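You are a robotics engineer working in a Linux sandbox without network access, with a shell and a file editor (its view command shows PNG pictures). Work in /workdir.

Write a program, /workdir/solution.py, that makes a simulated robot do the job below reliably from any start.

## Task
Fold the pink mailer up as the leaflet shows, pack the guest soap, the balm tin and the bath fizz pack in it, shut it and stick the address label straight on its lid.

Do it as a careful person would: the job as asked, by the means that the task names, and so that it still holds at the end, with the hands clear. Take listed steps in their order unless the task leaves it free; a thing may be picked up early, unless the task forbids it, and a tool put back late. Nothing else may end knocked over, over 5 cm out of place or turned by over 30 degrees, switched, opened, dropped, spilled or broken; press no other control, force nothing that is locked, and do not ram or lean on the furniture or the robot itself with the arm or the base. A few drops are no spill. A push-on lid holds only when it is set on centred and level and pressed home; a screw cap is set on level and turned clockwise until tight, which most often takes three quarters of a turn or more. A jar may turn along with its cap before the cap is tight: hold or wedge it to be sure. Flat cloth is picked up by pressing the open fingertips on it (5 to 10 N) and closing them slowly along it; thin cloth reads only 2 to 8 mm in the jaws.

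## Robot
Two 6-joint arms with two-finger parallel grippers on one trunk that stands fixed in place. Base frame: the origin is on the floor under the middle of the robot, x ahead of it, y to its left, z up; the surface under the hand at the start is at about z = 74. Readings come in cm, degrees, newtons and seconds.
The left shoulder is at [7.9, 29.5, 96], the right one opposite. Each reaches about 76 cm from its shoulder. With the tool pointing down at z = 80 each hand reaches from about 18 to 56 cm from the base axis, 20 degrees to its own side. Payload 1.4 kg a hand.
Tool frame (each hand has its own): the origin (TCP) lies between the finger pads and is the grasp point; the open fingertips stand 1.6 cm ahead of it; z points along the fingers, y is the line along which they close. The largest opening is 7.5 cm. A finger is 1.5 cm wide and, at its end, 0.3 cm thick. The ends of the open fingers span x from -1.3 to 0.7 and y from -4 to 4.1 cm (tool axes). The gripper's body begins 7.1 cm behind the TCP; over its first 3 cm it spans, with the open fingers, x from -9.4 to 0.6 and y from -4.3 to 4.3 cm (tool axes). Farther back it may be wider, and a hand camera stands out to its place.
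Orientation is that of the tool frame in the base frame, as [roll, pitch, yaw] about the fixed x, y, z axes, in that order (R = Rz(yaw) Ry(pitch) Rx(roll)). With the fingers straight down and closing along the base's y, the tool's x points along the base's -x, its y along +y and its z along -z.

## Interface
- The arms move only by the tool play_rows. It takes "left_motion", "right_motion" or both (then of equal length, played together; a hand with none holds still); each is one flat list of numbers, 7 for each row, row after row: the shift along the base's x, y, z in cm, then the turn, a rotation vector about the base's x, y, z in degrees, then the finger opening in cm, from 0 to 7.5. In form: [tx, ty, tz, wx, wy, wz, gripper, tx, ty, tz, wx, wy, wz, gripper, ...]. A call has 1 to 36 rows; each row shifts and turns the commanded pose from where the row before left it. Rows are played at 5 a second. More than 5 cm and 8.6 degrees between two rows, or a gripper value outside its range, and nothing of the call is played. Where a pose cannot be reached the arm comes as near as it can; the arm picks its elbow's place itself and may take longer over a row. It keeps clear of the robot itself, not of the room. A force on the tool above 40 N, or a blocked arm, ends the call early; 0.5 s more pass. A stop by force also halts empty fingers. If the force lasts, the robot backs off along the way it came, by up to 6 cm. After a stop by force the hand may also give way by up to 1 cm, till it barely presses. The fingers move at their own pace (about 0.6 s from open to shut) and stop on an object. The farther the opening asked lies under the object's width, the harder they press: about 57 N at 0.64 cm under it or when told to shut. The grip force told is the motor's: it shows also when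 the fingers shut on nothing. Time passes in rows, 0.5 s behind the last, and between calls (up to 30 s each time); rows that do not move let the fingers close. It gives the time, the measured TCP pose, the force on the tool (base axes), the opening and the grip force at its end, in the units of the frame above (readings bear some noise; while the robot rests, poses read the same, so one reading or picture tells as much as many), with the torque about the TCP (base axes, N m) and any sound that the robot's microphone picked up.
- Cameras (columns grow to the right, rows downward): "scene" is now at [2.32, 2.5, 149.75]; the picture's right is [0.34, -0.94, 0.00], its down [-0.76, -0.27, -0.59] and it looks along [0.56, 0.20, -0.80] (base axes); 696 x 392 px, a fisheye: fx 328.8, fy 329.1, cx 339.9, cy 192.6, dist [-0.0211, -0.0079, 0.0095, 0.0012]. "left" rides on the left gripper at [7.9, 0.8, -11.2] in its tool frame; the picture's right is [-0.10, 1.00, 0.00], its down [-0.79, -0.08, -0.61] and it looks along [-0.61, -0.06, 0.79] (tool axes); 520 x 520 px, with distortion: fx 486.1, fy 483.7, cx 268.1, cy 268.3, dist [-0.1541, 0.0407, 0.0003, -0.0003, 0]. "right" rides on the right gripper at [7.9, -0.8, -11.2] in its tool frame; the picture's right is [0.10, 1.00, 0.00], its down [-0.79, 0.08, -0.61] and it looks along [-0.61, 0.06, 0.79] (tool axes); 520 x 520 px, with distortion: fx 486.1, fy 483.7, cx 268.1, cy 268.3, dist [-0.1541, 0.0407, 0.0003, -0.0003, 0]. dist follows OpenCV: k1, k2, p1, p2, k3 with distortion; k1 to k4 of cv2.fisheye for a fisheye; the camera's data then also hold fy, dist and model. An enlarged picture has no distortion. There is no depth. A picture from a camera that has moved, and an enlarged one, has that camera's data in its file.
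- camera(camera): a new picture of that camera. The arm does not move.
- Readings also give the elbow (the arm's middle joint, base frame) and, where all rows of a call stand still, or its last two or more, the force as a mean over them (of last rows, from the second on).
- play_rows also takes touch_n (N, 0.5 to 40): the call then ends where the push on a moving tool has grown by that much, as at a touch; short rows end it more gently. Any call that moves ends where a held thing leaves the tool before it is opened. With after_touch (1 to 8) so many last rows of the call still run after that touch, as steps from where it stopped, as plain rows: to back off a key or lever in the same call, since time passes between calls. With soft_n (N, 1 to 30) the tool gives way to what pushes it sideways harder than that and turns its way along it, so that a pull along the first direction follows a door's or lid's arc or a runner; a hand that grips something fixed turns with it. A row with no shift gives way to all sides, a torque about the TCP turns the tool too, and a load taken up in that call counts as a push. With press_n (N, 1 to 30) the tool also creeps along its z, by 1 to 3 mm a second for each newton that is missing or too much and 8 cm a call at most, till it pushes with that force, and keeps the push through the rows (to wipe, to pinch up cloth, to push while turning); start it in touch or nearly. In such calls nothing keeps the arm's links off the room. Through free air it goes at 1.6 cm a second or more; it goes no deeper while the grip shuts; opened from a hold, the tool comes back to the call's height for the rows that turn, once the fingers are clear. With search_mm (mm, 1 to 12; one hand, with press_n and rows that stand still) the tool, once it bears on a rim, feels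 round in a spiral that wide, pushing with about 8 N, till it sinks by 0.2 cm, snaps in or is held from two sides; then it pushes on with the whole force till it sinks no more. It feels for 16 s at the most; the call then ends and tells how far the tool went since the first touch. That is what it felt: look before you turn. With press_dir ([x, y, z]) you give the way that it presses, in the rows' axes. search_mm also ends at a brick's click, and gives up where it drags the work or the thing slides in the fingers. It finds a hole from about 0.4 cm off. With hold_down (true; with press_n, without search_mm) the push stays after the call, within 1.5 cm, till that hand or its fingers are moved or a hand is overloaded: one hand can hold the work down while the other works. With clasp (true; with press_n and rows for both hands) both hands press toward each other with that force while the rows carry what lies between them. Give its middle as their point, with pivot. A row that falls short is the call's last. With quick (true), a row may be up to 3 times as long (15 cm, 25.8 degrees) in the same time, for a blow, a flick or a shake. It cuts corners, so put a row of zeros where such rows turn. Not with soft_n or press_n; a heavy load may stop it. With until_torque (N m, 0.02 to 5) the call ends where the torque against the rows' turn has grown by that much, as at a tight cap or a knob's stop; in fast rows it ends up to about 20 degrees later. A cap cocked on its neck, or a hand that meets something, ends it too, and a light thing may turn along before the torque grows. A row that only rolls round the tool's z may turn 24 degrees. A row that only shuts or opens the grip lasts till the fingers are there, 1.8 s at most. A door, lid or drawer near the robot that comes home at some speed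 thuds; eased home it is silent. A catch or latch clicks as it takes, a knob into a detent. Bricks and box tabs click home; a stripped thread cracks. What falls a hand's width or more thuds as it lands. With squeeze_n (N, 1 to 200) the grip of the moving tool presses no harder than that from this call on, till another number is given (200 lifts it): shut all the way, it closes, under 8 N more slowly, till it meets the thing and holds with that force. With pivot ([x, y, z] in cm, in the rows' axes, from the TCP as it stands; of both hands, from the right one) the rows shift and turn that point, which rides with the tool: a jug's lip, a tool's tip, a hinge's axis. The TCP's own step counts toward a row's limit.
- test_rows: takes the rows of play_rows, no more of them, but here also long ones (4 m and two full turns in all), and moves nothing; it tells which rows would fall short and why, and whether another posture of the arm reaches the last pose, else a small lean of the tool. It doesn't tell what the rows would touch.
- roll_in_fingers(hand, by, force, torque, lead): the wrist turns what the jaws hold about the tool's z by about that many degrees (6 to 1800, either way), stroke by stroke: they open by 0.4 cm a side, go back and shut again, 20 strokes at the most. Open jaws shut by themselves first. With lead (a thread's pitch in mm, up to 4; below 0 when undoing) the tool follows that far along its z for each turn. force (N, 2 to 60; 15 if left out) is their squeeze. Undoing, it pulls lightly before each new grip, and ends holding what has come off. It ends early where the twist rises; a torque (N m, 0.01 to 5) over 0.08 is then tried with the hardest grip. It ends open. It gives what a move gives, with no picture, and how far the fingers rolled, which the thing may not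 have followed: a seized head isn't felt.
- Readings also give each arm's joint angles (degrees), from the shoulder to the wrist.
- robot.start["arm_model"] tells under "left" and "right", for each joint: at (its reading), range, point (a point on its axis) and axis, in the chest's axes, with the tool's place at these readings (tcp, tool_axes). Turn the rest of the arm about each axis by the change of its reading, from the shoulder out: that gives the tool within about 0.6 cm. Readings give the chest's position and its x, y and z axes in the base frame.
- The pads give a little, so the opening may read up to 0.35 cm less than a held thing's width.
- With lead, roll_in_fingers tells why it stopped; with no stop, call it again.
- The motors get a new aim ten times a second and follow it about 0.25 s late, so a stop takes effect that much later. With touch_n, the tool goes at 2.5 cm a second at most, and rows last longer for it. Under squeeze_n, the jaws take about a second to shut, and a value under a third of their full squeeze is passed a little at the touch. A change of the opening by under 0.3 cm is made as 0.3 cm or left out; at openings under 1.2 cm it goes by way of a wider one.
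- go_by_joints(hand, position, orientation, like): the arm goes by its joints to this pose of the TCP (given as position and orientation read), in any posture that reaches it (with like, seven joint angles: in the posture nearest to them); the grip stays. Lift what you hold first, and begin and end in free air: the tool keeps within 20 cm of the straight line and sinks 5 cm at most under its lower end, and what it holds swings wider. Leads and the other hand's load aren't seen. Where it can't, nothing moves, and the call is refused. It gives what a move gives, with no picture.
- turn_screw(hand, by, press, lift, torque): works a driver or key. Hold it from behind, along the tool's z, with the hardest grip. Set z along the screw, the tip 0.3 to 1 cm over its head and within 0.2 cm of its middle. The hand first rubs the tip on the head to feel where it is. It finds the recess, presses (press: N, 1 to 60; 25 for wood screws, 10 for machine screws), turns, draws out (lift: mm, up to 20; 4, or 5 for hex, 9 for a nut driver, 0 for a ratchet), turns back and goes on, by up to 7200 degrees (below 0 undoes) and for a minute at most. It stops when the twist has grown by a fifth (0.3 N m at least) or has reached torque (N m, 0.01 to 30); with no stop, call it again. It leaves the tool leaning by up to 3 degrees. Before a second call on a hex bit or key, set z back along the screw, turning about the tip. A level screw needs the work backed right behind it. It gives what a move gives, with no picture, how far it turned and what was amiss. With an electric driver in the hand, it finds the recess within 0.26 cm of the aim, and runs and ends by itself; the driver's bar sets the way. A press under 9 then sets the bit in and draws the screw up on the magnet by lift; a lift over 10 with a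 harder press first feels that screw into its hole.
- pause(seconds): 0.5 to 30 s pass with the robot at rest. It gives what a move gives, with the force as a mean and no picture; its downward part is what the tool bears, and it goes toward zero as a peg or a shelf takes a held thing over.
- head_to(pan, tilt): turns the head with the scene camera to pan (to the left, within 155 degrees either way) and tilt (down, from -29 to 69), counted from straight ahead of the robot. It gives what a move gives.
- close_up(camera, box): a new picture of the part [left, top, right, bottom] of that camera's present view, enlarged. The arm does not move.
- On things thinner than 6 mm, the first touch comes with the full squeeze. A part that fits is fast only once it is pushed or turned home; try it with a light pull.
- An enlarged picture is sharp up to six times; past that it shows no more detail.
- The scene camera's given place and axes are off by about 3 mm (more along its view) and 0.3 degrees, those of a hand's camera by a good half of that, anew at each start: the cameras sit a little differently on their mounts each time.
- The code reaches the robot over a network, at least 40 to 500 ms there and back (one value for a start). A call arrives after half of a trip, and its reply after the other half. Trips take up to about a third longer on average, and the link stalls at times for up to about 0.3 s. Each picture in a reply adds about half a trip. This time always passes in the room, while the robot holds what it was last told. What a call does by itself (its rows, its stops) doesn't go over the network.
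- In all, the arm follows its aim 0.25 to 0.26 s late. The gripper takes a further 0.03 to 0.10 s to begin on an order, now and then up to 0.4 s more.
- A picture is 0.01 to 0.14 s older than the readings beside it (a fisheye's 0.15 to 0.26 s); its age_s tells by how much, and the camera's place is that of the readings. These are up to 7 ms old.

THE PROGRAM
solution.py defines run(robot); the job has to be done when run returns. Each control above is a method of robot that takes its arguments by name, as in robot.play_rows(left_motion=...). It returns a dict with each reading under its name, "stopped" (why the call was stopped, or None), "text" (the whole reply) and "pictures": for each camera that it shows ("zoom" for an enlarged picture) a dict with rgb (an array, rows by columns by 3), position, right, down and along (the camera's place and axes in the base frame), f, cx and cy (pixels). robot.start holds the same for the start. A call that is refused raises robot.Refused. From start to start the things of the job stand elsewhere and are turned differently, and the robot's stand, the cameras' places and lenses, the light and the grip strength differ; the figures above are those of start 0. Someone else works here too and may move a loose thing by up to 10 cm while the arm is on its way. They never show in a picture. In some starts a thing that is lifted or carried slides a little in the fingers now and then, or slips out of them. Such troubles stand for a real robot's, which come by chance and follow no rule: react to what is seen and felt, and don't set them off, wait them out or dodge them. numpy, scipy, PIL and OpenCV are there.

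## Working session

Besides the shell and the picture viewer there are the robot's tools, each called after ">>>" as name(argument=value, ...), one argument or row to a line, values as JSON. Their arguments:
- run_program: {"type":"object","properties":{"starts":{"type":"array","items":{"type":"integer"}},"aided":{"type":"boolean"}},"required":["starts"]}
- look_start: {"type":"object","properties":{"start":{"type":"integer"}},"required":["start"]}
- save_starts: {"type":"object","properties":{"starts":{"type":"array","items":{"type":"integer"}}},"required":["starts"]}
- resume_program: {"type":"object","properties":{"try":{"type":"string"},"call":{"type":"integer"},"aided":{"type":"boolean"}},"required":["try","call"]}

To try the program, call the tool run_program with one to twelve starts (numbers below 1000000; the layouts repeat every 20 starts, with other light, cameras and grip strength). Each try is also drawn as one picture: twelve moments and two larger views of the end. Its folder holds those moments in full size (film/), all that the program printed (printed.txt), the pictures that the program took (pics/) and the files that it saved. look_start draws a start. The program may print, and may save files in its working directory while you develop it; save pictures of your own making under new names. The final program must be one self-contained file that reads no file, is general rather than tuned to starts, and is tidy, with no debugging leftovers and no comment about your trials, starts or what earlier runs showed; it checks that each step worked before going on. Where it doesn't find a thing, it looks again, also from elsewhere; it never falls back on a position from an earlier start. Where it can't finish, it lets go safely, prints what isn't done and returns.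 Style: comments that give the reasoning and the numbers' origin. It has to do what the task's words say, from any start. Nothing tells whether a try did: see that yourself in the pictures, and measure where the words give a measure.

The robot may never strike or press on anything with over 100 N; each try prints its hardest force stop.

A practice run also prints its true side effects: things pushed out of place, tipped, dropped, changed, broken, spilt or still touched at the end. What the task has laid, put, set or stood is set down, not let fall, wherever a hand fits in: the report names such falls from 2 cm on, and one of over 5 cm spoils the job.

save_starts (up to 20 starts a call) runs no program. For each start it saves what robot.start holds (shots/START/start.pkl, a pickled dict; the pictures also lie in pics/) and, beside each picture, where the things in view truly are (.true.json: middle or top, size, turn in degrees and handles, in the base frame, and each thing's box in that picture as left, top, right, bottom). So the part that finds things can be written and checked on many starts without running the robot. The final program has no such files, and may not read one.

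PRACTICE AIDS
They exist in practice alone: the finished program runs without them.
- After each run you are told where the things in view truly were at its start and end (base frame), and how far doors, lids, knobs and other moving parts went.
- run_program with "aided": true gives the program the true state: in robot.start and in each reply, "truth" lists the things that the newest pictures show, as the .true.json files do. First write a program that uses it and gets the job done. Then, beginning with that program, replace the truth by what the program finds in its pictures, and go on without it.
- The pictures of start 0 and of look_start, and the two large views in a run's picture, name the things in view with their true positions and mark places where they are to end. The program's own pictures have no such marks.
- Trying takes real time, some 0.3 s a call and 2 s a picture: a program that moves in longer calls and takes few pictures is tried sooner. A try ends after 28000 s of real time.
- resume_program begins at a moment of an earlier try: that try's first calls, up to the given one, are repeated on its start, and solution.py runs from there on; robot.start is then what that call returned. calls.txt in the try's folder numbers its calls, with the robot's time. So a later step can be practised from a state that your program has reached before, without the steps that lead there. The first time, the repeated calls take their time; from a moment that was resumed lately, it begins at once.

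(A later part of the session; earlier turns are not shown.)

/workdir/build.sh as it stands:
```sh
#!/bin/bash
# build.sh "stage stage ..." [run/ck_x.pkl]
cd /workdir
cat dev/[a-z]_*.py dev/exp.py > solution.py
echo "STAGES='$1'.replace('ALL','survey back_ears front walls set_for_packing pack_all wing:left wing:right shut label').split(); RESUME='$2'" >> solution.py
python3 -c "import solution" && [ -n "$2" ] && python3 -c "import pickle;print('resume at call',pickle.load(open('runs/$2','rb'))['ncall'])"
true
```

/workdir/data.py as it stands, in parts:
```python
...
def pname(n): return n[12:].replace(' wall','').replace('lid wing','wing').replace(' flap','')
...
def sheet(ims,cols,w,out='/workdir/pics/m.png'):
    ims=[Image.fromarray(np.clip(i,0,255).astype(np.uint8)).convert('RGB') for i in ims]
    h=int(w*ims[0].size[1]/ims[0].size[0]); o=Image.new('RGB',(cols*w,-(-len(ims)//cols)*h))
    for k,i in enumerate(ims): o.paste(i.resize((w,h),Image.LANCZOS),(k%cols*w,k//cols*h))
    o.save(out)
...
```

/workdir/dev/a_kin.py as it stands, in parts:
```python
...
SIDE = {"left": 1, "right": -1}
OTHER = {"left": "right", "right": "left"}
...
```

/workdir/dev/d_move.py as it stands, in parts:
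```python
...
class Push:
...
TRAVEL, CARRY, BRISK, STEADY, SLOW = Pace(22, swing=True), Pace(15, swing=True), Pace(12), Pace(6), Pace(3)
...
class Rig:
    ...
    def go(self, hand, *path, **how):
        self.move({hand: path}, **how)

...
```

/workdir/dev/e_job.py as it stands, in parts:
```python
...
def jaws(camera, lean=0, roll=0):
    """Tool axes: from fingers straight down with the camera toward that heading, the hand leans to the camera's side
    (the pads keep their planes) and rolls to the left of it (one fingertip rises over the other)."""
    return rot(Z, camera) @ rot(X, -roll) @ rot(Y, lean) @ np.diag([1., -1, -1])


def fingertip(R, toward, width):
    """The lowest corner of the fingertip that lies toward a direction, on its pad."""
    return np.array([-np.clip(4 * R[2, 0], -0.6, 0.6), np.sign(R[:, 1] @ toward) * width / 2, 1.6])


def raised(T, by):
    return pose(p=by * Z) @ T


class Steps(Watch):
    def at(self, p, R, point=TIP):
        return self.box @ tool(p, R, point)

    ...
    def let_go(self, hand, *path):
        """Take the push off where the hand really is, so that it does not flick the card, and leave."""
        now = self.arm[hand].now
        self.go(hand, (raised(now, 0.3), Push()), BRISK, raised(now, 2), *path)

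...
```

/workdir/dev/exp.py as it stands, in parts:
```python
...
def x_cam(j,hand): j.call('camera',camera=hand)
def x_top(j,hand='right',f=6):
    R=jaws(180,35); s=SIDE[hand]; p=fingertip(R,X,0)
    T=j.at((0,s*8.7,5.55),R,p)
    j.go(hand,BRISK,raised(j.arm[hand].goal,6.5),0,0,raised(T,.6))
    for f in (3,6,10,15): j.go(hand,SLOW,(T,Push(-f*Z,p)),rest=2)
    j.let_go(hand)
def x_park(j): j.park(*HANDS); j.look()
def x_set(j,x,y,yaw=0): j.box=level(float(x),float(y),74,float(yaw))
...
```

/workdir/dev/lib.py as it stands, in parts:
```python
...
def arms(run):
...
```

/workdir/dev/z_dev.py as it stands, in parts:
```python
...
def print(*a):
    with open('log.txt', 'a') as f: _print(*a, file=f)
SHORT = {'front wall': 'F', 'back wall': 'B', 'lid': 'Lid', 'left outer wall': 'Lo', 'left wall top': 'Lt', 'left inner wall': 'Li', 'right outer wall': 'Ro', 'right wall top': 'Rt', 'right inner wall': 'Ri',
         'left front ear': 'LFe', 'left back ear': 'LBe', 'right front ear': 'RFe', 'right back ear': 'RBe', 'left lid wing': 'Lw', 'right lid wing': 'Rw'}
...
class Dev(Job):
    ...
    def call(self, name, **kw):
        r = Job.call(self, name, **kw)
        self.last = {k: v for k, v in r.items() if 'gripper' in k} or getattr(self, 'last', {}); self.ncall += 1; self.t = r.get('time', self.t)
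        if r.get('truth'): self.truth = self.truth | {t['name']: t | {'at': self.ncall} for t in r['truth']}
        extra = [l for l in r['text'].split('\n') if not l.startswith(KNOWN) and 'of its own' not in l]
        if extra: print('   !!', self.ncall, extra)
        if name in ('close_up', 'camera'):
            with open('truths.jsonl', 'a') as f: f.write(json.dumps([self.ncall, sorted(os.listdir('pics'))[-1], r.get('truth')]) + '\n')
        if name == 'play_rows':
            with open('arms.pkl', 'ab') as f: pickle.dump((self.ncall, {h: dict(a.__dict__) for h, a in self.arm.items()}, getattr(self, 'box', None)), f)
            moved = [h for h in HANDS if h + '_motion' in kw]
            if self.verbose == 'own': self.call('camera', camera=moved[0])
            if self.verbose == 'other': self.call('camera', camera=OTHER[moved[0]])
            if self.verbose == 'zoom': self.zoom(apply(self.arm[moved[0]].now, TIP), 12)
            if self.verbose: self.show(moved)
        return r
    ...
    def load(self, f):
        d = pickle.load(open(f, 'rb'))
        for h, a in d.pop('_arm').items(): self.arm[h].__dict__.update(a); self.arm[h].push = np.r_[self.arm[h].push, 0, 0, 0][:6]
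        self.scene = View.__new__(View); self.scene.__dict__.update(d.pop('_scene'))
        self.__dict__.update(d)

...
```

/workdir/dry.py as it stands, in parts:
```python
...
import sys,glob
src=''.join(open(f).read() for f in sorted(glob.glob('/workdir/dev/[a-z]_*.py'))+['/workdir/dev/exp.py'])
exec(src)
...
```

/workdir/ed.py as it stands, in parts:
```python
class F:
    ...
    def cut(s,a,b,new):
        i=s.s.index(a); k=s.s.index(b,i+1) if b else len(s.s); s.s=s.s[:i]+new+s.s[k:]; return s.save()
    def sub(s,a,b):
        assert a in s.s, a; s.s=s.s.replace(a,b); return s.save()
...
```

```bash
cd /workdir && ./S 101 | cut -c1-260; cat ed.py data.py
```

```text
#### 101_start0 <calibrate 33> 
  <run_path>.Failed: the address label is not to be seen

#### 101_start10 <calibrate 33> <survey 43> <back_ears 103 LBe90 RBe90> 
  SEE 155 [-0.1 -0.1  0.1] front:61>76
  SEE 161 [-0.2 -0.2  0.4] front:61>76
  SEE 164 [-0.2  0.  -0.6] front:61>76
  SEE 181 [ 0.  -0.1  0.4] left front ear:-0>-18
  SEE 183 [-0.2 -0.1  1.1] left front ear:-0>-18 front:49>76
  SEE 189 [-0.  -0.1 -0.4] left front ear:-0>-18 front:49>76
  SEE 192 [ 0.  -0.  -0.4] left front ear:-0>-18 front:49>76
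  SEE 202 [-0.1 -0.1  0.1] left front ear:-2>-30
  SEE 204 [ 0.  -0.1  0.1] left front ear:-2>-30 front:41>76
  SEE 214 [-0.2 -0.3  1.1] left front ear:-2>-22
  SEE 216 [-0.2 -0.1  0.6] left front ear:-2>-22 front:40>76
  SEE 226 [-0.  -0.1  0.6] left front ear:-2>-26
  <run_path>.Failed: could not fold the left front ear

#### 101_start11 <calibrate 33> <survey 43> <back_ears 85 LBe88 RBe88> 
  SEE 162 [-0.   0.2 -0.9] right front ear:91>86
  SEE 170 [0.1 0.  0.1] back:39>34
  SEE 183 [0.  0.  0.1] left front ear:-1>-31
  SEE 185 [0.1 0.1 0.1] left front ear:-1>-31 front:46>80
  SEE 195 [0.1 0.  0.1] left front ear:-2>-38
  SEE 197 [0.  0.  0.1] left front ear:-2>-38 front:44>80
  SEE 208 [0.  0.  0.1] left front ear:-2>-28
  SEE 210 [-0.1  0.   0.1] left front ear:-2>-28 front:42>80
  SEE 220 [-0.   0.  -0.2] left front ear:-2>-25
  <run_path>.Failed: could not fold the left front ear

#### 101_start17 <calibrate 33> <survey 43> <back_ears 94 LBe89 RBe88> 
  SEE 149 [ 0.1  0.1 -0.1] front:68>84
  SEE 164 [-0.2  0.1 -0.1] left front ear:-4>120
 <front 164 B33 F61 RFe93> 
  SEE 166 [-0.2  0.1 -0.1] front:61>84
  SEE 171 [-0.1  0.1 -0.6] front:60>84
  !! 172 ['left hand out of reach, approached as far as the arm can: row 18 (row 18: the arm would meet the other arm; short by 0.8 cm and 1.0 degrees)']
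  roll the side walls: a move ended early: the arm would meet the other arm
  !! 199 ['stopped in row 1 (right hand): the held thing left the tool; the commanded pose is now the measured one']
  roll the side walls: the side wall is not in the fingers
  SEE 219 [1.3 0.3 0.4] right top:22>84
  SEE 221 [1.2 0.3 0.9] front:60>44 back:43>64
  SEE 226 [ 1.3  0.2 -0.1] front:60>44 back:67>74
  roll the side walls: the side wall is not in the fingers
  SEE 246 [0.7 0.3 0.9] right top:22>54
  SEE 248 [0.6 0.3 0.9] back:45>60
  SEE 253 [ 0.7  0.  -0.1]
  roll the side walls: the side wall is not in the fingers
  SEE 273 [0.7 0.1 0.9] right inner:65>40 right top:22>53
  SEE 275 [0.6 0.1 0.9] back:44>61
  SEE 280 [ 0.6  0.2 -0.1]
  !! 286 ['stopped in row 2 (right hand): the held thing left the tool; the commanded pose is now the measured one']
  roll the side walls: the side wall is not in the fingers
  SEE 303 [0.8 0.1 1.4] right top:22>64
  <run_path>.Failed: could not roll the side walls

#### 101_start3 <calibrate 33> <survey 44> <back_ears 113 LBe90 RBe91> 
  SEE 165 [-0.   0.  -0.5] front:66>83
  SEE 171 [-0.   0.2 -0.3] front:66>83
  SEE 174 [ 0.   0.1 -0.3] front:66>83
  SEE 193 [-0.3 -0.1 -0. ] front:40>83 left front ear:0>-25
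  SEE 199 [-0.1  0.1 -0.5] front:40>83 left front ear:0>-25
  SEE 202 [-0.2  0.1 -0.5] front:40>83 left front ear:0>-25
  SEE 212 [-0.1  0.2 -0. ] left front ear:-2>-30
  SEE 214 [-0.1  0.2 -0. ] front:38>83 left front ear:-2>-30
  SEE 224 [-0.1  0.1 -0. ] left front ear:-2>-30
  SEE 226 [-0.1  0.1 -0. ] front:38>83 left front ear:-2>-30
  SEE 236 [-0.1  0.1 -0. ] left front ear:-2>-30
  <run_path>.Failed: could not fold the left front ear

#### 101_start5 <calibrate 33> <survey 43> <back_ears 103 LBe91 RBe90> 
  best front 1.4 (38.0, -4.0, 0, 'right') {'board': 0.2}
  best front 1.4 (38.0, -4.0, 0, 'right') {'board': 0.2}
  SEE 119 [-0.   0.   0.5] back:38>32
  SEE 155 [-0.   0.   0.8] front:69>86
 <front 166 B33 F69 LFe95 RFe91> 
  best walls 1.1 (41.0, -2.0, 0, 'right') {'board': 0.2}
  SEE 168 [-0.   0.   0.8] front:69>86
  SEE 173 [-0.2 -0.1  0.8] front:69>86
  SEE 175 [-0.  -0.   0.3] front:69>86
  !! 176 ['the left forearm leant on something, up to 11 N', 'stopped in row 17 (right hand): the arm was blocked; the commanded pose is now the measured one']
  roll the side walls: a move ended early: stopped in row 17 (right hand): the arm was blocked; the commanded pose is now the measured one
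  roll the side walls: the tabs did not click
  SEE 213 [-0.1  0.1 -0.2] right front ear:89>77 right top:44>50
  roll the side walls: the tabs did not click
  SEE 238 [-0.1 -0.1 -0.2] right inner:60>50 right top:47>58
  roll the side walls: the tabs did not click
  SEE 263 [-0.1  0.1  0.3] right front ear:90>82
  roll the side walls: the tabs did not click
  <run_path>.Failed: could not roll the side walls

#### 101_start8 <calibrate 33> <survey 43> 
  best back_ears 1.4 (((0, 14.5), (0, -14.5)), 115) {'clutter': 1.4}
 <back_ears 103 LBe88 RBe87> 
  SEE 173 [0.  0.  0.2] front:69>86
 <front 194 B37 F69 LFe96 RFe99> 
  best walls 2.3 (41.0, 6.0, 0, 'left') {'feeder': 0.8}
  SEE 196 [-0.1 -0.1  0.4] front:69>86
  SEE 201 [-0.1  0.   0.4] front:70>86
  roll the side walls: the tabs did not click
  roll the side walls: the tabs did not click
  SEE 250 [4.2 1.1 0.4] left front ear:95>8 front:82>70
  SEE 252 [4.8 0.1 7.4] left front ear:95>8 front:86>70 right back ear:87>30 back:44>97
  SEE 257 [ 1.8  0.5 -1.6] left front ear:95>8 front:86>70 right back ear:87>30 back:42>4
  SEE 259 [ 1.8  0.2 -0.8] left front ear:95>8 front:86>70 right back ear:87>30 back:42>4
  best walls 4.6 (150, 25) {'clutter': 4.6}
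  roll the side walls: the side wall is not in the fingers
  SEE 279 [1.1 0.  0.2] left front ear:95>8 right front ear:99>32 right outer:53>46 right top:28>82 right inner:66>61
  best walls 14.8 (47.0, -2.0, 10, 'left') {'feeder': 0.5, 'clutter': 3.7, 'table': 8.2}
  SEE 281 [ 1.1  0.  -0.3] left front ear:95>8 front:84>104 right back ear:87>-32 back:26>4
  !! 285 ['stopped in row 10 (left hand): the force on the tool passed its limit at 51 N
  roll the side walls: a move ended early: stopped in row 10 (left hand): the force on the tool passed its limit at 51 N
  SEE 291 [ 0.7 -0.1  0.7] right front ear:99>29 right outer:51>46 right top:28>60 right inner:66>60
  best walls 8.5 (41.0, 2.0, 0, 'right') {'clutter': 2.8, 'table': 4.8}
  SEE 293 [ 0.7 -0.2  0.9] front:84>53 right front ear:99>29 right top:28>60
  !! 297 ['stopped in row 7 (right hand): the force on the tool passed its limit at 42 N
  roll the side walls: a move ended early: stopped in row 7 (right hand): the force on the tool passed its limit at 42 N
  SEE 304 [2.6 1.8 1.4] left front ear:95>8 right front ear:98>22 right outer:51>29 right top:30>14 right inner:66>106
  <run_path>.Failed: could not roll the side walls

#### 101_start9 <calibrate 33> <survey 44> 
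  best back_ears 1.9 (((0, 14.5), (0, -14.5)), 115) {'clutter': 1.9}
 <back_ears 104 LBe90 RBe89> <front 177 B40 F71 LFe86 RFe92> 
  SEE 184 [-0.8  0.1  1.9]
  SEE 186 [-0.9  0.1  1.2]
  !! 187 ['right hand out of reach, approached as far as the arm can: row 19 (row 19: the arm would meet the other arm; short by 0.3 cm and 0.0 degrees)', 'the right forear
  !! 188 ['the right forearm leant on something, up to 6 N']
  roll the side walls: a move ended early: the arm would meet the other arm
  best walls 2.0 (41.0, 0.0, 0, 'left') {'board': 1.5}
  !! 196 ['stopped in row 7 (left hand): the force on the tool passed its limit at 50 N
  roll the side walls: a move ended early: stopped in row 7 (left hand): the force on the tool passed its limit at 50 N
  best walls 1.7 (41.0, 0.0, 0, 'left') {'board': 1.2}
  best walls 1.7 (150, 15) {'board': 1.4}
  !! 212 ['right hand out of reach, approached as far as the arm can: row 18 (row 18: the arm would meet the other arm; short by 1.7 cm and 2.0 degrees)', 'the right forear
  !! 213 ['the right forearm leant on something, up to 11 N']
  roll the side walls: a move ended early: the arm would meet the other arm
  !! 214 ['the left forearm leant on something, up to 7 N']
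  best walls 2.0 (41.0, 0.0, 0, 'left') {'board': 1.5}
  roll the side walls: the left back ear is not in the fingers
  SEE 228 [  8.9  11.3 -23.1] right front ear:91>20 left front ear:87>17 front:77>-14 back:39>60 left back ear:55>73
  !! 229 ['heard: thud']
  roll the side walls: the mailer is not to be seen
  far = Job.look(self, *loose) <run_path>.Failed: the mailer is not to be seen

class F:
    def __init__(s,p): s.p=p if '/' in p or p.endswith('.py') else __import__('glob').glob(f'/workdir/dev/{p}*.py')[0]; s.s=open(s.p).read()
    def cut(s,a,b,new):
        i=s.s.index(a); k=s.s.index(b,i+1) if b else len(s.s); s.s=s.s[:i]+new+s.s[k:]; return s.save()
    def sub(s,a,b):
        assert a in s.s, a; s.s=s.s.replace(a,b); return s.save()
    def save(s): open(s.p,'w').write(s.s); return s
"""offline data: exec(open('data.py').read())"""
import sys,glob
_argv=sys.argv; sys.argv=['x']; exec(open('/workdir/dry.py').read().split("if __name__")[0]); sys.argv=_argv
from PIL import Image, ImageDraw
def load_view(f):
    d=json.load(open(f[:-4]+'.json')); d['rgb']=np.array(Image.open(f).convert('RGB')); return View(d)
def pname(n): return n[12:].replace(' wall','').replace('lid wing','wing').replace(' flap','')
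def looks(run):
    """(picture, job with arms, true box, true angles, fresh angle names) for each look of a run"""
    d=f'/workdir/runs/{run}'
    j=Dry(R0); j.load(sorted(glob.glob(d+'/ck_*.pkl'),key=os.path.getmtime)[-1])
    arms=[]
    with open(d+'/arms.pkl','rb') as f:
        try:
            while 1: arms.append(pickle.load(f))
        except EOFError: pass
    tr={n:t for n,p,t in map(json.loads,open(d+'/truths.jsonl'))}
    LONG={v:pname('pink mailer '+k) for k,v in SHORT.items()}
    for l in open(d+'/log.txt'):
        m=re.match(r'(\d+) @\S* (\d+) ',l)
        if not m: continue
        n=int(m[1]); t={x['name']:x for x in tr.get(n) or []}
        a=[x for x in arms if x[0]<n]
        if 'pink mailer' not in t or not a: continue
        for h in HANDS: j.arm[h].__dict__.update(a[-1][1][h])
        ang=dict.fromkeys(PANELS,0.)
        for k,v in re.findall(r'(tuck flap|\w+)[=~](-?\d+)',l): ang[LONG.get(k,'tuck')]=float(v)
        fresh=[pname(k) for k,x in t.items() if 'now' in x]
        ang|={pname(k):x['now'] for k,x in t.items() if 'now' in x}
        v=load_view(glob.glob(f'{d}/pics/{m[2]}_zoom.png')[0]); v.T=v.T@j.scene_mount
        b=t['pink mailer']; j.truth=t
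        yield m[2],v,j,level(*b['centre'][:2],j.table,b['yaw']+90),ang,fresh
def sheet(ims,cols,w,out='/workdir/pics/m.png'):
    ims=[Image.fromarray(np.clip(i,0,255).astype(np.uint8)).convert('RGB') for i in ims]
    h=int(w*ims[0].size[1]/ims[0].size[0]); o=Image.new('RGB',(cols*w,-(-len(ims)//cols)*h))
    for k,i in enumerate(ims): o.paste(i.resize((w,h),Image.LANCZOS),(k%cols*w,k//cols*h))
    o.save(out)
def at_call(run,n,ck=None):
    """job (arms as at call n) and the view taken by call n, and its truth"""
    d=f'/workdir/runs/{run}'; j=Dry(R0)
    cks=[(pickle.load(open(f,'rb'))['ncall'],f) for f in glob.glob(d+'/ck_*.pkl')]; j.load(max(c for c in cks if c[0]<=n)[1])
    with open(d+'/arms.pkl','rb') as f:
        try:
            while (x:=pickle.load(f))[0]<n:
                for h in HANDS: j.arm[h].__dict__.update(x[1][h])
                j.box=x[2]
        except EOFError: pass
    _,p,t=[x for x in map(json.loads,open(d+'/truths.jsonl')) if x[0]==n][0]
    v=load_view(f'{d}/pics/{p}'); cam=p[4:-4]
    if cam in HANDS: a=j.arm[cam]; v.T=a.now@inv(a.read)@v.T@a.mount
    else: v.T=v.T@j.scene_mount
    return j,v,{x['name']:x for x in t or []}
def outline(im,v,pts,c=(255,0,0)):
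    cv2.polylines(im,[cv2.convexHull(v.project(pts).astype(np.float32)).astype(np.int32)],True,c,1); return im
```

```bash
cd /workdir && ./P 101_start8 201 222 | cut -c1-200; echo; grep -l "heard: click" runs/*/log.txt | while read f; do echo $f; grep -B1 -A1 "heard: click" $f | sed -E 's/ r\[[-0-9 ]+\]//; s/ box.*(L[io]=[0-9]+ .*)/ \1/' | cut -c1-170; done | tail -70
```

```text
   SEE 201 [-0.1  0.   0.4] front:70>86
201 @ 237 box[-0.4 -0.2 0.2] 0/0
202 r[-8.2 -9.9 10.2] e[-0.2 0.1 0.2] f[-0. -0.6 1. ] w0.0/39 box[ 0.1 -0.2 0.2] 2/0 F=86 LBe=87
203 r[ -1. -21.9 2.1] e[-0.7 0.1 -0.4] f[-2.9 -2.9 6. ] w0.0/40 box[ 0.1 -0.2 0.2] 2/0
204 l[1.9 9.3 3.9] e[-0.2 0.1 -0. ] f[ 4.7 -1.3 -13.3] w0.2/51 box[ 0.1 -0.1 1.2] 3/7 Lo=7
205 r[ -0.4 -19.6 1.2] e[-0.1 -1.3 -0.5] f[ 0.9 3.3 -2.2] w0.0/40 box[0.5 0.3 1.2] 4/7
206 l[2.2 9.4 3.9] e[0. 0.7 0. ] f[-3. -0.9 -4.2] w0.2/51 r[ -0.3 -18.7 1.3] e[-0. -0.7 -0.4] f[-2.4 1.1 4.4] w0.0/39 box[0.6 0.5 0.1] 4/0 Ri=8 Ro=11 Rt=9
207 r[ -0.3 -18.5 1.9] e[ 0. -1.2 -0.3] f[ 4.8 7.6 -8.1] w0.0/40 box[0.4 0.2 0.1] 4/0 Ri=14 Rt=14
208 r[ 0.7 -14.7 5.6] e[1. 0.8 1.4] f[-1.2 0.7 1.5] w0.0/39 box[0.4 0.2 0.1] 4/0 Ro=26 Rt=34
209 r[ 0.4 -12. 7.7] e[0.7 0.2 0.8] f[ 0.4 2.2 -2.9] w2.2/0 box[0.4 0.2 0.1] 4/0 Ri=11 Ro=55 Rt=26
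210 r[ 0.2 -8.5 8.4] e[0.5 0.8 0.5] f[-0.7 0.5 -1. ] w4.1/0 box[0.4 0.2 0.1] 4/0 RBe=88 Ro=80
211 r[-0.2 -6.1 7. ] e[ 0.1 -0.2 -0.4] f[-1.6 0.4 0.7] w5.1/0 box[0.4 0.2 0.1] 4/0 RBe=91 Ri=16 Ro=91 Rt=47
212 r[-0.3 -4.6 5.1] e[ 0. 0.1 -0.1] f[-0.9 -0.2 -0.7] w4.8/0 box[0.4 0.2 0.1] 4/0 Ri=14 Rt=84
213 r[-0.4 -5. 2.1] e[-0.1 0.4 -0.5] f[-1.1 -1.6 -1.2] w3.9/0 box[0.4 0.2 0.1] 4/0 RFe=94 Ri=40 Rt=98
214 r[-0.5 -5.8 1.1] e[-0.2 0.4 -0.4] f[-1.2 -1.7 0.3] w2.9/1 box[0.3 0.3 0.1] 4/0 RFe=92 Ri=58
215 r[-1. -8.3 1.9] e[-0.7 0.2 -0.9] f[ 0.7 -0.8 0.3] w0.9/34 box[-0.1 0.1 0.5] 1/3 LBe=90 RFe=90 Ri=109 Rt=71
216 r[-1. -8.4 1.9] e[-0.7 0.1 -0.9] f[ 0.8 -0.8 0.2] w0.9/33 box[-0.2 -0. 0.6] 1/3
217 r[-1.5 -8.6 1. ] e[-1.2 -0.1 -0.4] f[ 1.5 -0.6 -13.4] w0.9/34 box[-0.2 -0. 0.1] 1/0
218 r[-0.9 -8.3 8.5] e[0.1 0.3 0.2] f[-0.8 -0.5 1.5] w2.5/0 box[-0.2 -0. 0.1] 1/0 Rt=70
219 r[-0.5 -8.3 5.6] e[-0.5 0.1 0. ] f[ 1.2 -0.3 -12.7] w0.0/39 box[-0.2 -0. 0.1] 1/0
220 r[ 0.1 -8.1 8.2] e[0.1 0.1 0.2] f[-0.5 -0.3 0.7] w0.0/38 box[-0.2 -0. 0.1] 1/0
221 r[ 0.2 -8. 14.6] e[0.1 0.1 0.4] f[-0.2 -0. 0.2] w0.0/40 box[-0.2 -0. 0.1] 1/0
222 r[-15.9 -52.1 22.4] e[-0.2 0.3 0. ] f[ 0.2 -0.3 2.6] w0.0/39 box[-0.2 -0.1 0.1] 1/0

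runs/073_start11/log.txt
175 r[-0.4 -8.7 6. ] e[-0.4 -0. -0.1] f[ 1.6 0.2 -2.3] w0.0/37 box[ 0.5 -0.4 0.1] 0/0 B=88 F~86 LBe=91 LFe=89 RBe~91 RFe=90 Ri=102 Ro=90 Rt=78
   !! 176 ['heard: click, click']
177 r[-0.3 -8.4 5.8] e[-0.3 0.3 0.3] f[ 2.4 0.2 -6.6] w0.0/38 box[ 0.5 -0.4 0.1] 0/0 B=88 F~86 LBe=91 LFe=89 RBe~91 RFe=90 Ri=97 Ro=90 Rt=82
runs/074_start11/log.txt
153 r[-0.9 -8.2 0.5] e[-0.6 0.3 -0.5] f[ 2.1 -0.3 -2.1] w0.9/55 box[1. 0.2 0.1] 2/0 B=88 F=86 LBe=91 LFe=89 RBe~91 RFe~93 Ri=107 Ro=90 Rt=73
   !! 154 ['heard: click, click']
154 r[-0.4 -7.9 5.6] e[-0.4 0.3 0.1] f[ 1.4 0.1 -12.5] w0.0/37 box[1. 0.2 0.1] 2/0 B=88 F=88 LBe=92 LFe=89 RBe~91 RFe~93 Ri=96 Ro=90 Rt=84
--
172 l[-0.9 8.4 0.5] e[-0.6 -0.1 -0.5] f[-0.4 0.8 2.3] w0.9/55 Lo=90 Lt=73 RBe~91 RFe=90 Ri=96 Ro=90 Rt=84
   !! 173 ['heard: click, click']
173 l[-0.7 8.3 5.5] e[-0.7 -0. -0.1] f[ 1.3 -0.1 -12.1] w0.0/38 Lo=90 Lt=80 RBe~91 RFe=90 Ri=96 Ro=90 Rt=84
runs/096_start0/log.txt
186 l[-0.4 8.6 0.4] e[-0.1 0.1 -0.6] f[-0.7 0.3 0.7] w0.9/44 Lo=90 Lt=72 RBe=88 RFe=86 Ri=61 Ro=18 Rt=51
   !! 187 ['heard: click, click']
187 l[-0.5 8.5 5.4] e[-0.5 -0. -0.2] f[ 1.6 0.1 -13.6] w0.0/44 Lo=90 Lt=86 RBe=88 RFe=86 Ri=61 Ro=18 Rt=51
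runs/098_start0/log.txt
166 r[-0.9 -8.5 1.2] e[-0.6 -0. -0.8] f[-0.8 -1. 3.3] w0.8/57 box[-0. 0.1 0.2] 2/0 B~88 F~86 LBe=92 LFe=89 RBe=90 RFe=90 Ri=106 Ro=90 Rt=74
   !! 167 ['heard: click, click']
167 r[-1.4 -8.6 0.1] e[-1.1 -0.1 -0.5] f[ 0.8 -0.1 -20.5] w0.9/10 box[-0. 0.1 0.1] 2/0 B~88 F~86 LBe=92 LFe=89 RBe=90 RFe=90 Ri=98 Ro=90 Rt=82
--
190 l[-0.1 8.3 7.4] e[ 0.3 -0.2 0.2] f[-1.4 0.4 1.8] w2.5/0 Lo=90 Lt=75 RBe=90 RFe=90 Ri=98 Ro=90 Rt=83
   !! 191 ['heard: click, click']
191 l[-0.1 8.4 5.4] e[-0.1 0. -0.1] f[ -0.3 0.2 -10.5] w0.0/44 Lo=90 Lt=86 RBe=90 RFe=90 Ri=98 Ro=90 Rt=83
runs/100_start11/log.txt
189 r[-0.8 -8.4 1.3] e[-0.5 0.1 -0.7] f[-1.7 -1.2 4.7] w1.6/8 box[ 0.8 -0.5 0.2] 1/0 B~89 F~85 LBe=89 LFe=88 RBe=90 RFe=89 Ri=98 Ro=89 Rt=74
   !! 190 ['heard: click, click']
190 r[-1.5 -8.8 -0.1] e[-1.2 -0.3 -0.7] f[ 0. -0.3 -19.1] w0.9/10 box[ 0.8 -0.5 0.1] 1/0 B~89 F~85 LBe=89 LFe=88 RBe=90 RFe=90 Ri=98 Ro=90 Rt=82
--
214 l[-0.4 8.2 7.4] e[0.4 0.1 0.4] f[-0.8 -0.4 0.6] w2.5/0 Lo=90 Lt=78 RBe=90 RFe=90 Ri=97 Ro=90 Rt=83
   !! 215 ['heard: click, click']
215 l[-0.4 8.6 5.4] e[-0.4 0.3 -0.2] f[-0.3 -0.4 -9.9] w0.0/42 Lo=90 Lt=80 RBe=90 RFe=90 Ri=97 Ro=90 Rt=83
```

```bash
cd /workdir && ./P 096_start0 158 170 | cut -c1-200; echo; ./P 101_start5 183 213 | cut -c1-200
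```

```text
158 r[ -0.3 -18.6 1.8] e[ 0. -1.3 -0.4] f[ 1.2 4.8 -1.2] w0.0/44 box[0.3 0.4 0.1] 3/0 Ri=13 Ro=8 Rt=14
159 r[ 0.4 -15.1 4.9] e[0.7 0.4 0.7] f[-3.1 -0.4 4.5] w0.0/44 box[0.4 0.4 0.1] 4/0 Ri=22 Ro=14 Rt=40
160 r[ 0.3 -12.3 7.2] e[0.6 0.6 0.7] f[-0.5 0.9 -0.5] w1.8/0 box[0.4 0.4 0.1] 4/0 Ri=19 Ro=40 Rt=44
161 r[ 0.1 -8.4 8.6] e[0.4 1.2 0.8] f[-2.5 -2.3 3. ] w4.0/0 box[0.4 0.4 0.1] 4/0 Ri=16 Ro=72 Rt=38
162 r[ 0.1 -5.2 8. ] e[0.4 0.6 0.6] f[-0.6 0.2 -1.3] w5.2/0 box[0.4 0.4 0.1] 4/0 RBe=90 RFe=90 Ro=90 Rt=41
163 r[ 0. -4.5 5.3] e[0.3 0.2 0.3] f[-0.3 0.4 -2.9] w4.9/0 box[0.4 0.4 0.1] 4/0 Ri=21 Rt=77
164 r[-0.3 -4.8 2.8] e[ 0. 0.4 -0. ] f[-1.2 -1.4 -2.2] w3.9/1 box[0.4 0.4 0.1] 4/0 Ri=37 Rt=98
165 r[-0.8 -5.8 0.4] e[-0.5 0.4 -0.7] f[-0.5 -1.8 -2.2] w2.9/1 box[0.3 0.4 0.1] 3/0 Ri=60
166 r[-0.9 -8.2 0.5] e[-0.6 0.3 -0.5] f[ 1.2 -0.7 -0.9] w0.8/57 box[0.2 0.5 0.1] 2/0 Ri=111 Rt=69
167 r[-0.5 -7.9 5.6] e[-0.5 0.3 0.1] f[ 1.1 -0.3 -13.4] w0.0/40 box[-0. 0.5 0.1] 2/0 Ri=68 Ro=49 Rt=53
168 r[ 0.2 -7.7 7.9] e[ 0.2 0.2 -0.1] f[-0.8 -0.4 0.7] w0.0/39 box[-0. 0.5 0.1] 2/0 Ri=61 Rt=51
169 @ 201 box[-0. 0.5 0.1] 2/0
170 r[ 1.1 -9.2 3.4] e[ 0.7 -0.7 1.9] f[ 6.7 3.3 -13.4] w0.2/57 box[ 0.3 -0.2 0.1] 4/0 LBe=87 RBe=85 RFe=84 Ri=84 Ro=4 Rt=75

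183 l[5.2 8.3 7.8] e[-0.1 -0.2 -0.4] f[0.1 0.3 0.8] w3.5/0 box[-0.4 0.3 0.1] 0/0
184 @ 223 box[-0.4 0.2 0.1] -0/0
185 l[4.8 8.3 3.9] e[-0.3 -0.2 0.1] f[1. 0.6 4.6] w3.5/0 box[-0.4 0.2 0.1] -0/0
186 l[4.9 8.1 4.1] e[-0.1 -0.3 0.2] f[0.5 0.6 1.4] w0.2/51 box[-0.3 -0.5 0.2] 1/0
187 l[1.9 8.1 3.3] e[-0.3 -0. 0.1] f[ 2.7 -0.6 -3. ] w0.2/51 box[-0.7 -0.3 0.7] 1/5 B=85
188 l[1.2 8.2 3.4] e[-0.4 -0. 0. ] f[ 3.2 -0.5 -13.3] w0.2/51 box[-0.8 -0.4 0.1] 0/0 B=90
189 @ 228 box[-0.4 0.2 0.1] -0/0
190 r[-8.2 -9.9 10. ] e[-0.2 0.1 0. ] f[ 0.3 -0.6 0.5] w0.0/39 box[-0.3 0.2 0.2] 1/0 F=86
191 r[ -1. -22. 1.8] e[-0.7 0. -0.7] f[0.6 0.1 1.2] w0.0/39 box[-0.3 0.2 0.2] 1/0
192 l[1.7 9.3 3.5] e[-0.3 0.1 0.1] f[ 5.2 -2.2 -16.4] w0.2/51 box[-0.3 0.3 1.3] 1/7 Lo=8
193 r[ -0.8 -19.7 1.1] e[-0.5 -1.4 -0.6] f[ 4.5 5.5 -5.5] w0.0/40 box[-0.1 0.4 1.3] 2/7
194 l[2.2 9.1 3.5] e[0.1 0.3 0.1] f[-0.5 -0.3 -8.5] w0.2/51 r[ -0.7 -18.6 1.4] e[-0.4 -0.6 -0.3] f[0.3 2.6 2.1] w0.0/39 box[0.3 0.7 0.2] 1/0 LBe=90 Ri=7 Ro=12 Rt=8
195 r[ -0.3 -18.3 2.1] e[-0. -1. -0.1] f[ 3.2 5.3 -3.5] w0.0/40 box[0. 0.7 0.2] 2/0 Ri=12 Rt=13
196 r[ -0.1 -15.6 4.5] e[ 0.2 -0.1 0.3] f[ 1.9 3.7 -1.8] w0.0/40 box[0. 0.7 0.1] 2/0 Ri=16 Ro=14 Rt=39
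197 r[ -0.2 -13. 6.6] e[0.1 0.2 0.5] f[ 2.7 3.9 -4.1] w1.5/0 box[0. 0.7 0.1] 2/0 Ri=13 Ro=34 Rt=49
198 r[-0.3 -9.6 8.2] e[0. 0.7 0.6] f[ 1.1 2.1 -2.5] w3.5/0 box[0. 0.7 0.1] 2/0 Ri=10 Ro=65 Rt=41
199 r[-0.6 -6. 8. ] e[-0.3 1. 0.1] f[ 1.9 2.5 -5. ] w5.0/1 box[0. 0.7 0.1] 2/0 Ro=88
200 r[-0.8 -4.7 5.2] e[-0.5 -0. -0.5] f[ 2. 2.5 -6.1] w5.0/0 box[0. 0.7 0.1] 2/0 Ri=14 Ro=90 Rt=83
201 r[-1.1 -4.9 2. ] e[-0.8 0.3 -0.8] f[-1.1 -1.8 -0.1] w3.9/1 box[0. 0.7 0.1] 2/0 Ri=42 Ro=88 Rt=98
202 r[-1.2 -6. 0.6] e[-0.9 0.2 -0.9] f[-1.2 -1.7 1.4] w2.9/1 box[0. 0.7 0.1] 2/0 Ri=63
203 r[-1.4 -8.6 1.7] e[-1.1 -0.1 -1.1] f[ 0.3 -0.5 2.5] w0.9/35 box[-0.3 0.1 0.6] 1/2 Ri=111 Rt=69
204 r[-1.4 -8.6 1.6] e[-1.1 -0.1 -1.2] f[ 0.5 -0.5 2.1] w0.9/34 box[-0.3 0.1 0.6] 1/2
205 r[-1.9 -8.7 0.6] e[-1.6 -0.2 -0.8] f[ 2. 0. -15.6] w0.9/33 box[-0.4 0.1 0.1] 1/0
206 r[-1.6 -8.6 7.9] e[-0.2 0.2 -0. ] f[ 0.5 -0.4 -0.5] w2.5/0 box[-0.4 0.1 0.2] 1/0
207 r[-0.6 -8.6 5.6] e[-0.6 -0.1 0.1] f[ 3.1 0.6 -17. ] w0.0/39 box[-0.3 0.1 0.1] 1/0
208 r[-0. -8.5 8.1] e[0. 0.1 0.1] f[ 1.2 0.2 -2. ] w0.0/39 box[-0.3 0.1 0.2] 1/0
209 r[-0.2 -8.4 14. ] e[-0.2 0.1 -0. ] f[ 0. -0.2 0.5] w0.0/39 box[-0.3 0.1 0.2] 1/0
210 r[-20. -41.3 22.3] e[-0.6 0.1 -0.1] f[1.3 0.2 3.3] w0.0/39 box[-0.3 0.1 0.2] 1/0
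211 l[2.1 8.4 8.4] e[ 0. -0.2 0.3] f[ 1.1 -0.1 -2. ] w7.5/0 box[-0.5 0.1 0.1] 1/0 B=48 Ri=58
212 l[-10.7 49.8 22.1] e[-0.1 -0.3 -0.2] f[0.2 0.7 3.6] w7.5/0 box[-0.5 0.1 0.1] 1/0 Ro=51 Rt=44
   SEE 213 [-0.1  0.1 -0.2] right front ear:89>77 right top:44>50
213 @ 254 box[-0.5 0.2 0.1] 1/0
```

```bash
cd /workdir && ./P 073_start11 168 180 | cut -c1-200; ls runs/101_start5/pics | head -40 | tr '\n' ' '; cat > /tmp/slot.py <<'E'
exec(open('/workdir/data.py').read())
d='/workdir/runs/101_start5'
ims=[]
for f in sorted(glob.glob(d+'/pics/0[0-3]*_left.png'))[1:]+sorted(glob.glob(d+'/pics/0[0-3]*_right.png'))[1:]:
    ims.append(np.array(Image.open(f).convert('RGB'))); print(f)
sheet(ims[:12],4,400)
E
python3 /tmp/slot.py
```

```text
175 r[-0.4 -8.7 6. ] e[-0.4 -0. -0.1] f[ 1.6 0.2 -2.3] w0.0/37 box[ 0.5 -0.4 0.1] 0/0 B=88 F~86 LBe=91 LFe=89 RBe~91 RFe=90 Ri=102 Ro=90 Rt=78
   !! 176 ['heard: click, click']
177 r[-0.3 -8.4 5.8] e[-0.3 0.3 0.3] f[ 2.4 0.2 -6.6] w0.0/38 box[ 0.5 -0.4 0.1] 0/0 Ri=97 Rt=82
179 r[-0.3 -8.3 5.8] e[-0.3 0.4 0.2] f[ 2.6 0.1 -9.8] w0.0/38
000_left.json 000_left.png 000_right.json 000_right.png 000_scene.json 000_scene.png 005_scene.json 005_scene.png 006_zoom.json 006_zoom.png 009_left.json 009_left.png 011_left.json 011_left.png 014_left.json 014_left.png 016_left.json 016_left.png 019_left.json 019_left.png 021_left.json 021_left.png 026_right.json 026_right.png 029_right.json 029_right.png 032_right.json 032_right.png 035_right.json 035_right.png 038_right.json 038_right.png 041_right.json 041_right.png 044_scene.json 044_scene.png 045_zoom.json 045_zoom.png 046_scene.json 046_scene.png /workdir/runs/101_start5/pics/009_left.png
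/workdir/runs/101_start5/pics/011_left.png
/workdir/runs/101_start5/pics/014_left.png
/workdir/runs/101_start5/pics/016_left.png
/workdir/runs/101_start5/pics/019_left.png
/workdir/runs/101_start5/pics/021_left.png
/workdir/runs/101_start5/pics/026_right.png
/workdir/runs/101_start5/pics/029_right.png
/workdir/runs/101_start5/pics/032_right.png
/workdir/runs/101_start5/pics/035_right.png
/workdir/runs/101_start5/pics/038_right.png
```

View /workdir/pics/m.png

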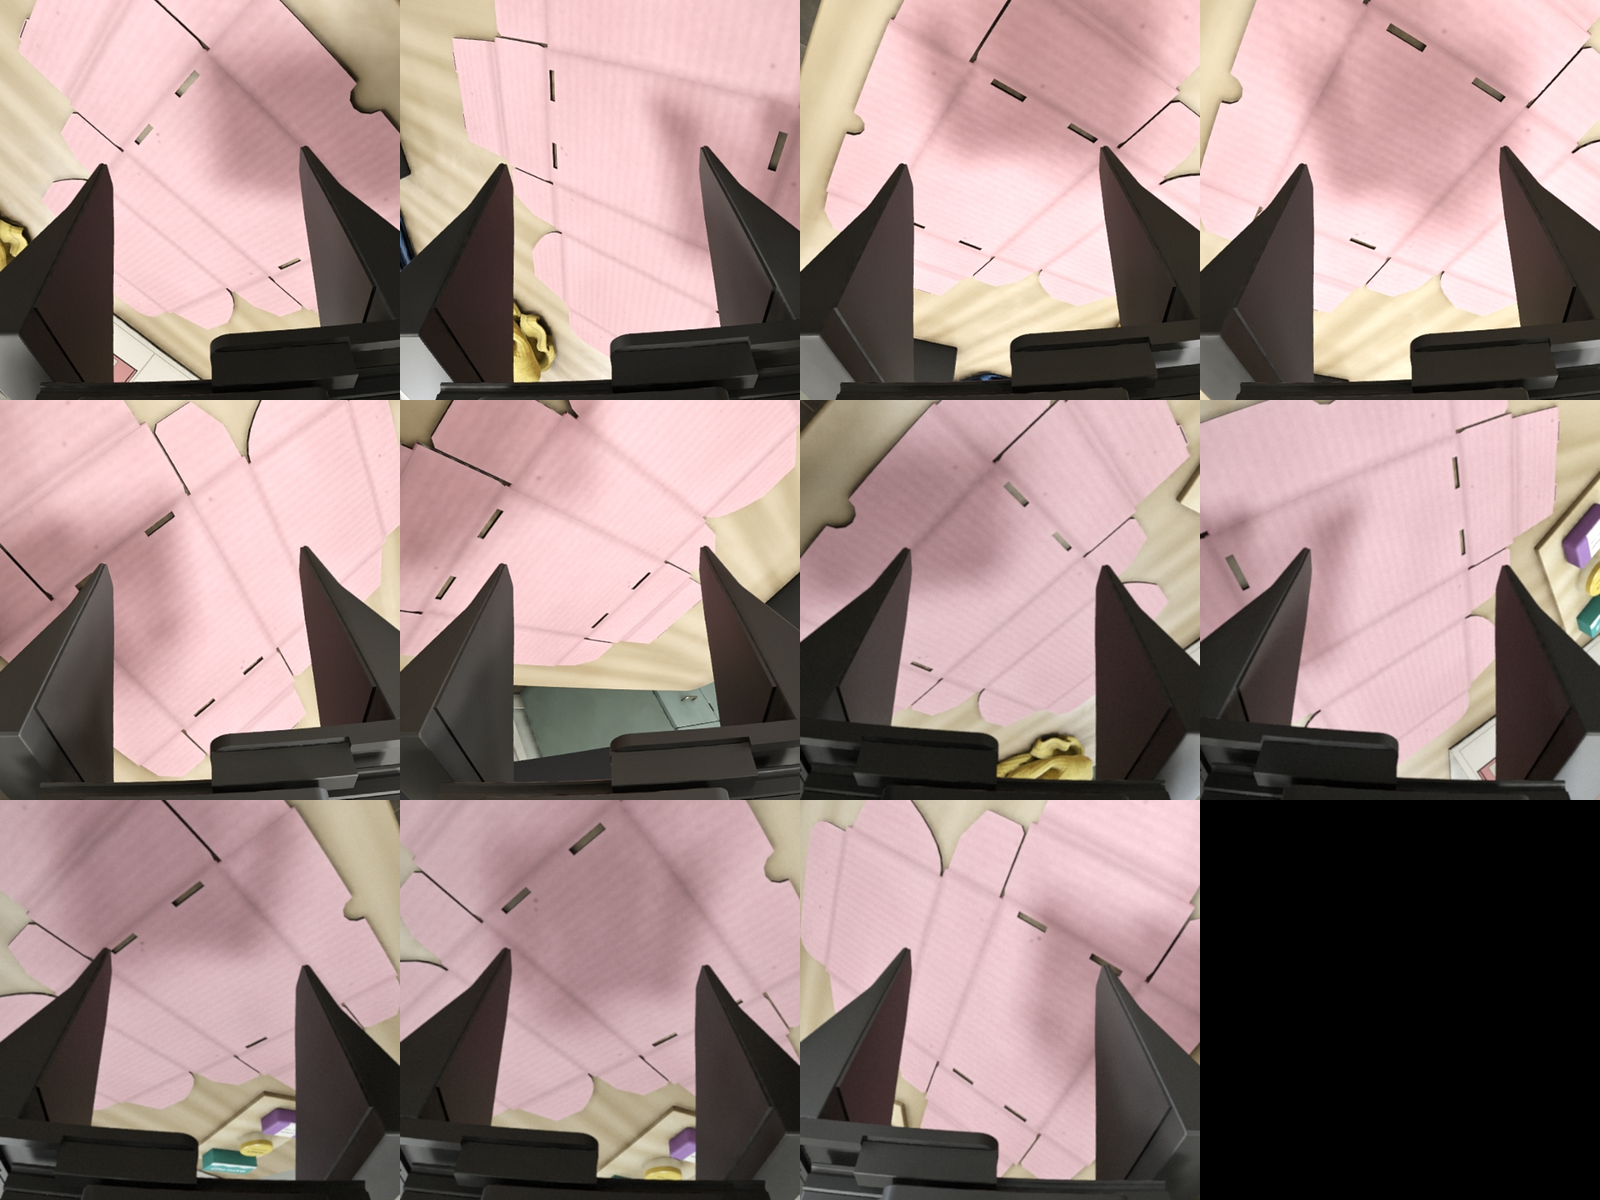

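```bash
cd /workdir && cat > mkck.py <<'E'
"""mkck.py run call : a checkpoint at any call (end of a move), angles from the logged truth"""
exec(open('/workdir/data.py').read())
run,n=sys.argv[1],int(sys.argv[2]); d=f'/workdir/runs/{run}'
cks=[(pickle.load(open(f,'rb'))['ncall'],f) for f in glob.glob(d+'/ck_*.pkl')]; D=pickle.load(open(max(c for c in cks if c[0]<=n)[1],'rb'))
with open(d+'/arms.pkl','rb') as f:
    try:
        while (x:=pickle.load(f))[0]<=n:
            D['_arm'],D['box']=x[1],x[2]
            if len(x)>3: D.update(x[3])
    except EOFError: pass
if len(x)==3:
    LONG={v:pname('pink mailer '+k) for k,v in SHORT.items()}
    for l in open(d+'/log.txt'):
        m=re.match(r'(\d+) ',l)
        if m and int(m[1])<=n:
            for k,v in re.findall(r'(tuck flap|\w+)[=~](-?\d+)',l): D['angles'][LONG.get(k,'tuck')]=float(v)
D['ncall']=n; pickle.dump(D,open(f'{d}/ck_{n}.pkl','wb')); print(f'{run}/ck_{n}.pkl')
E
python3 - <<'E'
from ed import F
F('z_').sub("getattr(self, 'box', None)), f)","getattr(self, 'box', None), {k: v for k, v in self.__dict__.items() if k in ('angles', 'holder', 'rolled', 'places', 'things', 'clicks', 'taken', 'in_hand')}), f)")
F('/workdir/dev/exp.py').cut("def x_top","def x_park",'''def x_top(j,hand='right',v=8.3):
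    R=jaws(180,35); s=SIDE[hand]; p=fingertip(R,X,0)
    T=j.at((0,s*float(v),5.55),R,p); c=j.clicks
    j.go(hand,BRISK,raised(T,1.5),0,0,SLOW,T)
    for f in (5,12,18,23,28,33):
        j.go(hand,SLOW,(T,Push(-f*Z,p)),rest=2)
        if j.clicks>c+1: break
    j.call('camera',camera=hand); j.call('camera',camera=OTHER[hand])
    j.let_go(hand)
''')
E
python3 mkck.py 101_start5 206; ./build.sh "x_v x_top x_peek:right:0:-8:1:-50:30:26" 101_start5/ck_206.pkl
```

```text
101_start5/ck_206.pkl
resume at call 206
```

>>> resume_program(
  try="101_start5",
  call=206,
  aided=true,
)

```text
start 5: the program ran to its end; ended at 524 s after 10 calls; force stops 0; side effects: gift box left back ear is still touched; gift box right inner is still touched; picture: runs/102_start5/film.png
truly, at the start (base frame, cm): pink mailer middle [40.2, -1.0, 74.1], turned -87.0 degrees; guest soap middle [48.1, 23.7, 75.9], turned -64.0 degrees; pink mailer inside top [40.6, -1.0, 74.3], turned -87.0 degrees; balm tin middle [55.1, 27.2, 75.8], turned -64.0 degrees; bath fizz pack middle [62.1, 30.6, 76.0], turned -64.0 degrees; pink mailer right front ear middle [32.6, -12.3, 74.1], turned to -0.0 degrees (shut 90.0, open 0.0); pink mailer front wall middle [32.0, -1.4, 74.1], turned to 0.0 degrees (shut 90.0, open 0.0); pink mailer right outer wall middle [40.7, -12.5, 74.1], turned to -0.0 degrees (shut 90.0, open 0.0); pink mailer right wall top middle [40.9, -15.5, 74.1], turned to 0.0 degrees (shut 90.0, open 0.0); pink mailer right inner wall middle [41.0, -18.4, 74.1], turned to 0.0 degrees (shut 90.0, open 0.0); pink mailer left front ear middle [31.6, 9.6, 74.1], turned to -0.0 degrees (shut 90.0, open 0.0); pink mailer right back ear middle [48.9, -11.6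, 74.1], turned to 0.0 degrees (shut 90.0, open 0.0); pink mailer left outer wall middle [39.7, 10.5, 74.1], turned to -0.0 degrees (shut 90.0, open 0.0); pink mailer back wall middle [48.5, -0.7, 74.1], turned to -0.0 degrees (shut 90.0, open 0.0); pink mailer left wall top middle [39.6, 13.5, 74.1], turned to 0.0 degrees (shut 90.0, open 0.0); pink mailer left inner wall middle [39.5, 16.4, 74.1], turned to 0.0 degrees (shut 90.0, open 0.0)
truly, at the end (base frame, cm): pink mailer middle [40.0, -2.9, 74.1], turned -84.0 degrees; pink mailer inside top [40.4, -2.8, 74.3], turned -84.0 degrees; balm tin middle [55.1, 27.2, 75.8], turned -64.0 degrees; pink mailer right inner wall middle [41.0, -12.0, 79.3], turned to 77.2 degrees (shut 90.0, open 0.0); pink mailer left outer wall middle [38.7, 8.6, 74.2], turned to 0.7 degrees (shut 90.0, open 0.0); pink mailer left front ear middle [35.7, 5.0, 76.8], turned to 95.1 degrees (shut 90.0, open 0.0); pink mailer right wall top middle [41.3, -14.7, 78.8], turned to 44.2 degrees (shut 90.0, open 0.0); pink mailer right front ear middle [37.5, -11.1, 76.8], turned to 104.0 degrees (shut 90.0, open 0.0); pink mailer right outer wall middle [41.1, -13.2, 76.3], turned to 54.3 degrees (shut 90.0, open 0.0); pink mailer left wall top middle [38.4, 11.5, 74.2], turned to -0.0 degrees (shut 90.0, open 0.0); pink mailer right lid wing middle [46.5, -11.8, 85.1], turned to 0.0 degrees (shut 90.0, open 0.0); pink mailer left lid wing middle [44.4, 7.3, 85.1], turned to 0.0 degrees (shut 90.0, open 0.0); pink mailer left inner wall middle [38.1, 14.5, 74.3], turned to 0.1 degrees (shut 90.0, open 0.0); pink mailer back wall middle [45.6, -2.2, 76.8], turned to 90.5 degrees (shut 90.0, open 0.0); pink mailer front wall middle [34.2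, -3.5, 76.8], turned to 86.5 degrees (shut 90.0, open 0.0); pink mailer lid middle [45.5, -2.2, 84.9], turned to 0.0 degrees (shut 90.0, open 0.0)
truly, parts that move: pink mailer right front ear turns from 90 (shut) to 0 (open) degrees: -0 at the start, -26.4 to 172 on the way, 104 at the end; pink mailer front wall turns from 90 (shut) to 0 (open) degrees: 0 at the start, 0 to 145.8 on the way, 86.5 at the end; pink mailer right outer wall turns from 90 (shut) to 0 (open) degrees: -0 at the start, -0 to 90.5 on the way, 54.3 at the end; pink mailer right wall top turns from 90 (shut) to 0 (open) degrees: 0 at the start, -0.1 to 98 on the way, 44.2 at the end; pink mailer right inner wall turns from 90 (shut) to 0 (open) degrees: 0 at the start, 0 to 110.3 on the way, 77.2 at the end; pink mailer left front ear turns from 90 (shut) to 0 (open) degrees: -0 at the start, -26.4 to 172 on the way, 95.1 at the end; pink mailer right back ear turns from 90 (shut) to 0 (open) degrees: 0 at the start, 0 to 172 on the way, 89.8 at the end; pink mailer left outer wall turns from 90 (shut) to 0 (open) degrees: -0 at the start, -0 to 7.1 on the way, 0.7 at the end
```

```bash
cd /workdir; ./P 102_start5 206 230 3 500| cut -c1-200
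```

```text
207 r[ 0.3 -8.1 6.1] e[-0.2 0.2 0.2] f[ 3.2 0.2 -5.1] w0.0/39 box[-0.4 0. 0.1] 1/0 B~33 F~69 LBe=88 LFe=95 RBe=89 RFe=90 Ri=67 Ro=51 Rt=54
208 r[-0.2 -8.1 5.7] e[-0.2 0.2 0.1] f[ 2.6 0.1 -9.5] w0.0/40 box[-0.4 0. 0.1] 1/0
209 r[-0.5 -8.1 5.4] e[-0.5 0.2 -0.1] f[ 2.6 0. -16.1] w0.0/40 box[-0.4 0. 0.1] 1/0 Ri=72 Rt=49
210 r[-0.7 -8.1 5.3] e[-0.7 0.2 -0.3] f[ 2.7 -0. -22.4] w0.0/39 box[-0.4 0. 0.1] 1/0 RFe=95 Ri=75 Rt=46
211 r[-1.1 -8.3 4.7] e[-1.1 0. -0.8] f[ 1.4 -0.4 -24.9] w0.0/39 box[-0.4 0. 0.1] 1/0 RFe=100
   !! 212 ["right hand out of reach, approached as far as the arm can: row 1 (row 1: the arm would meet the robot's body; short by 1.4 cm and 3.0 degrees)"]
212 r[-1.2 -8.3 4.6] e[-1.2 0. -0.9] f[ 1.2 -0.5 -30. ] w0.0/40 box[-0.4 0. 0.1] 1/0 RFe=102
215 @fail 257 box[-0.4 0. 0.1] 1/0 RFe=104
```

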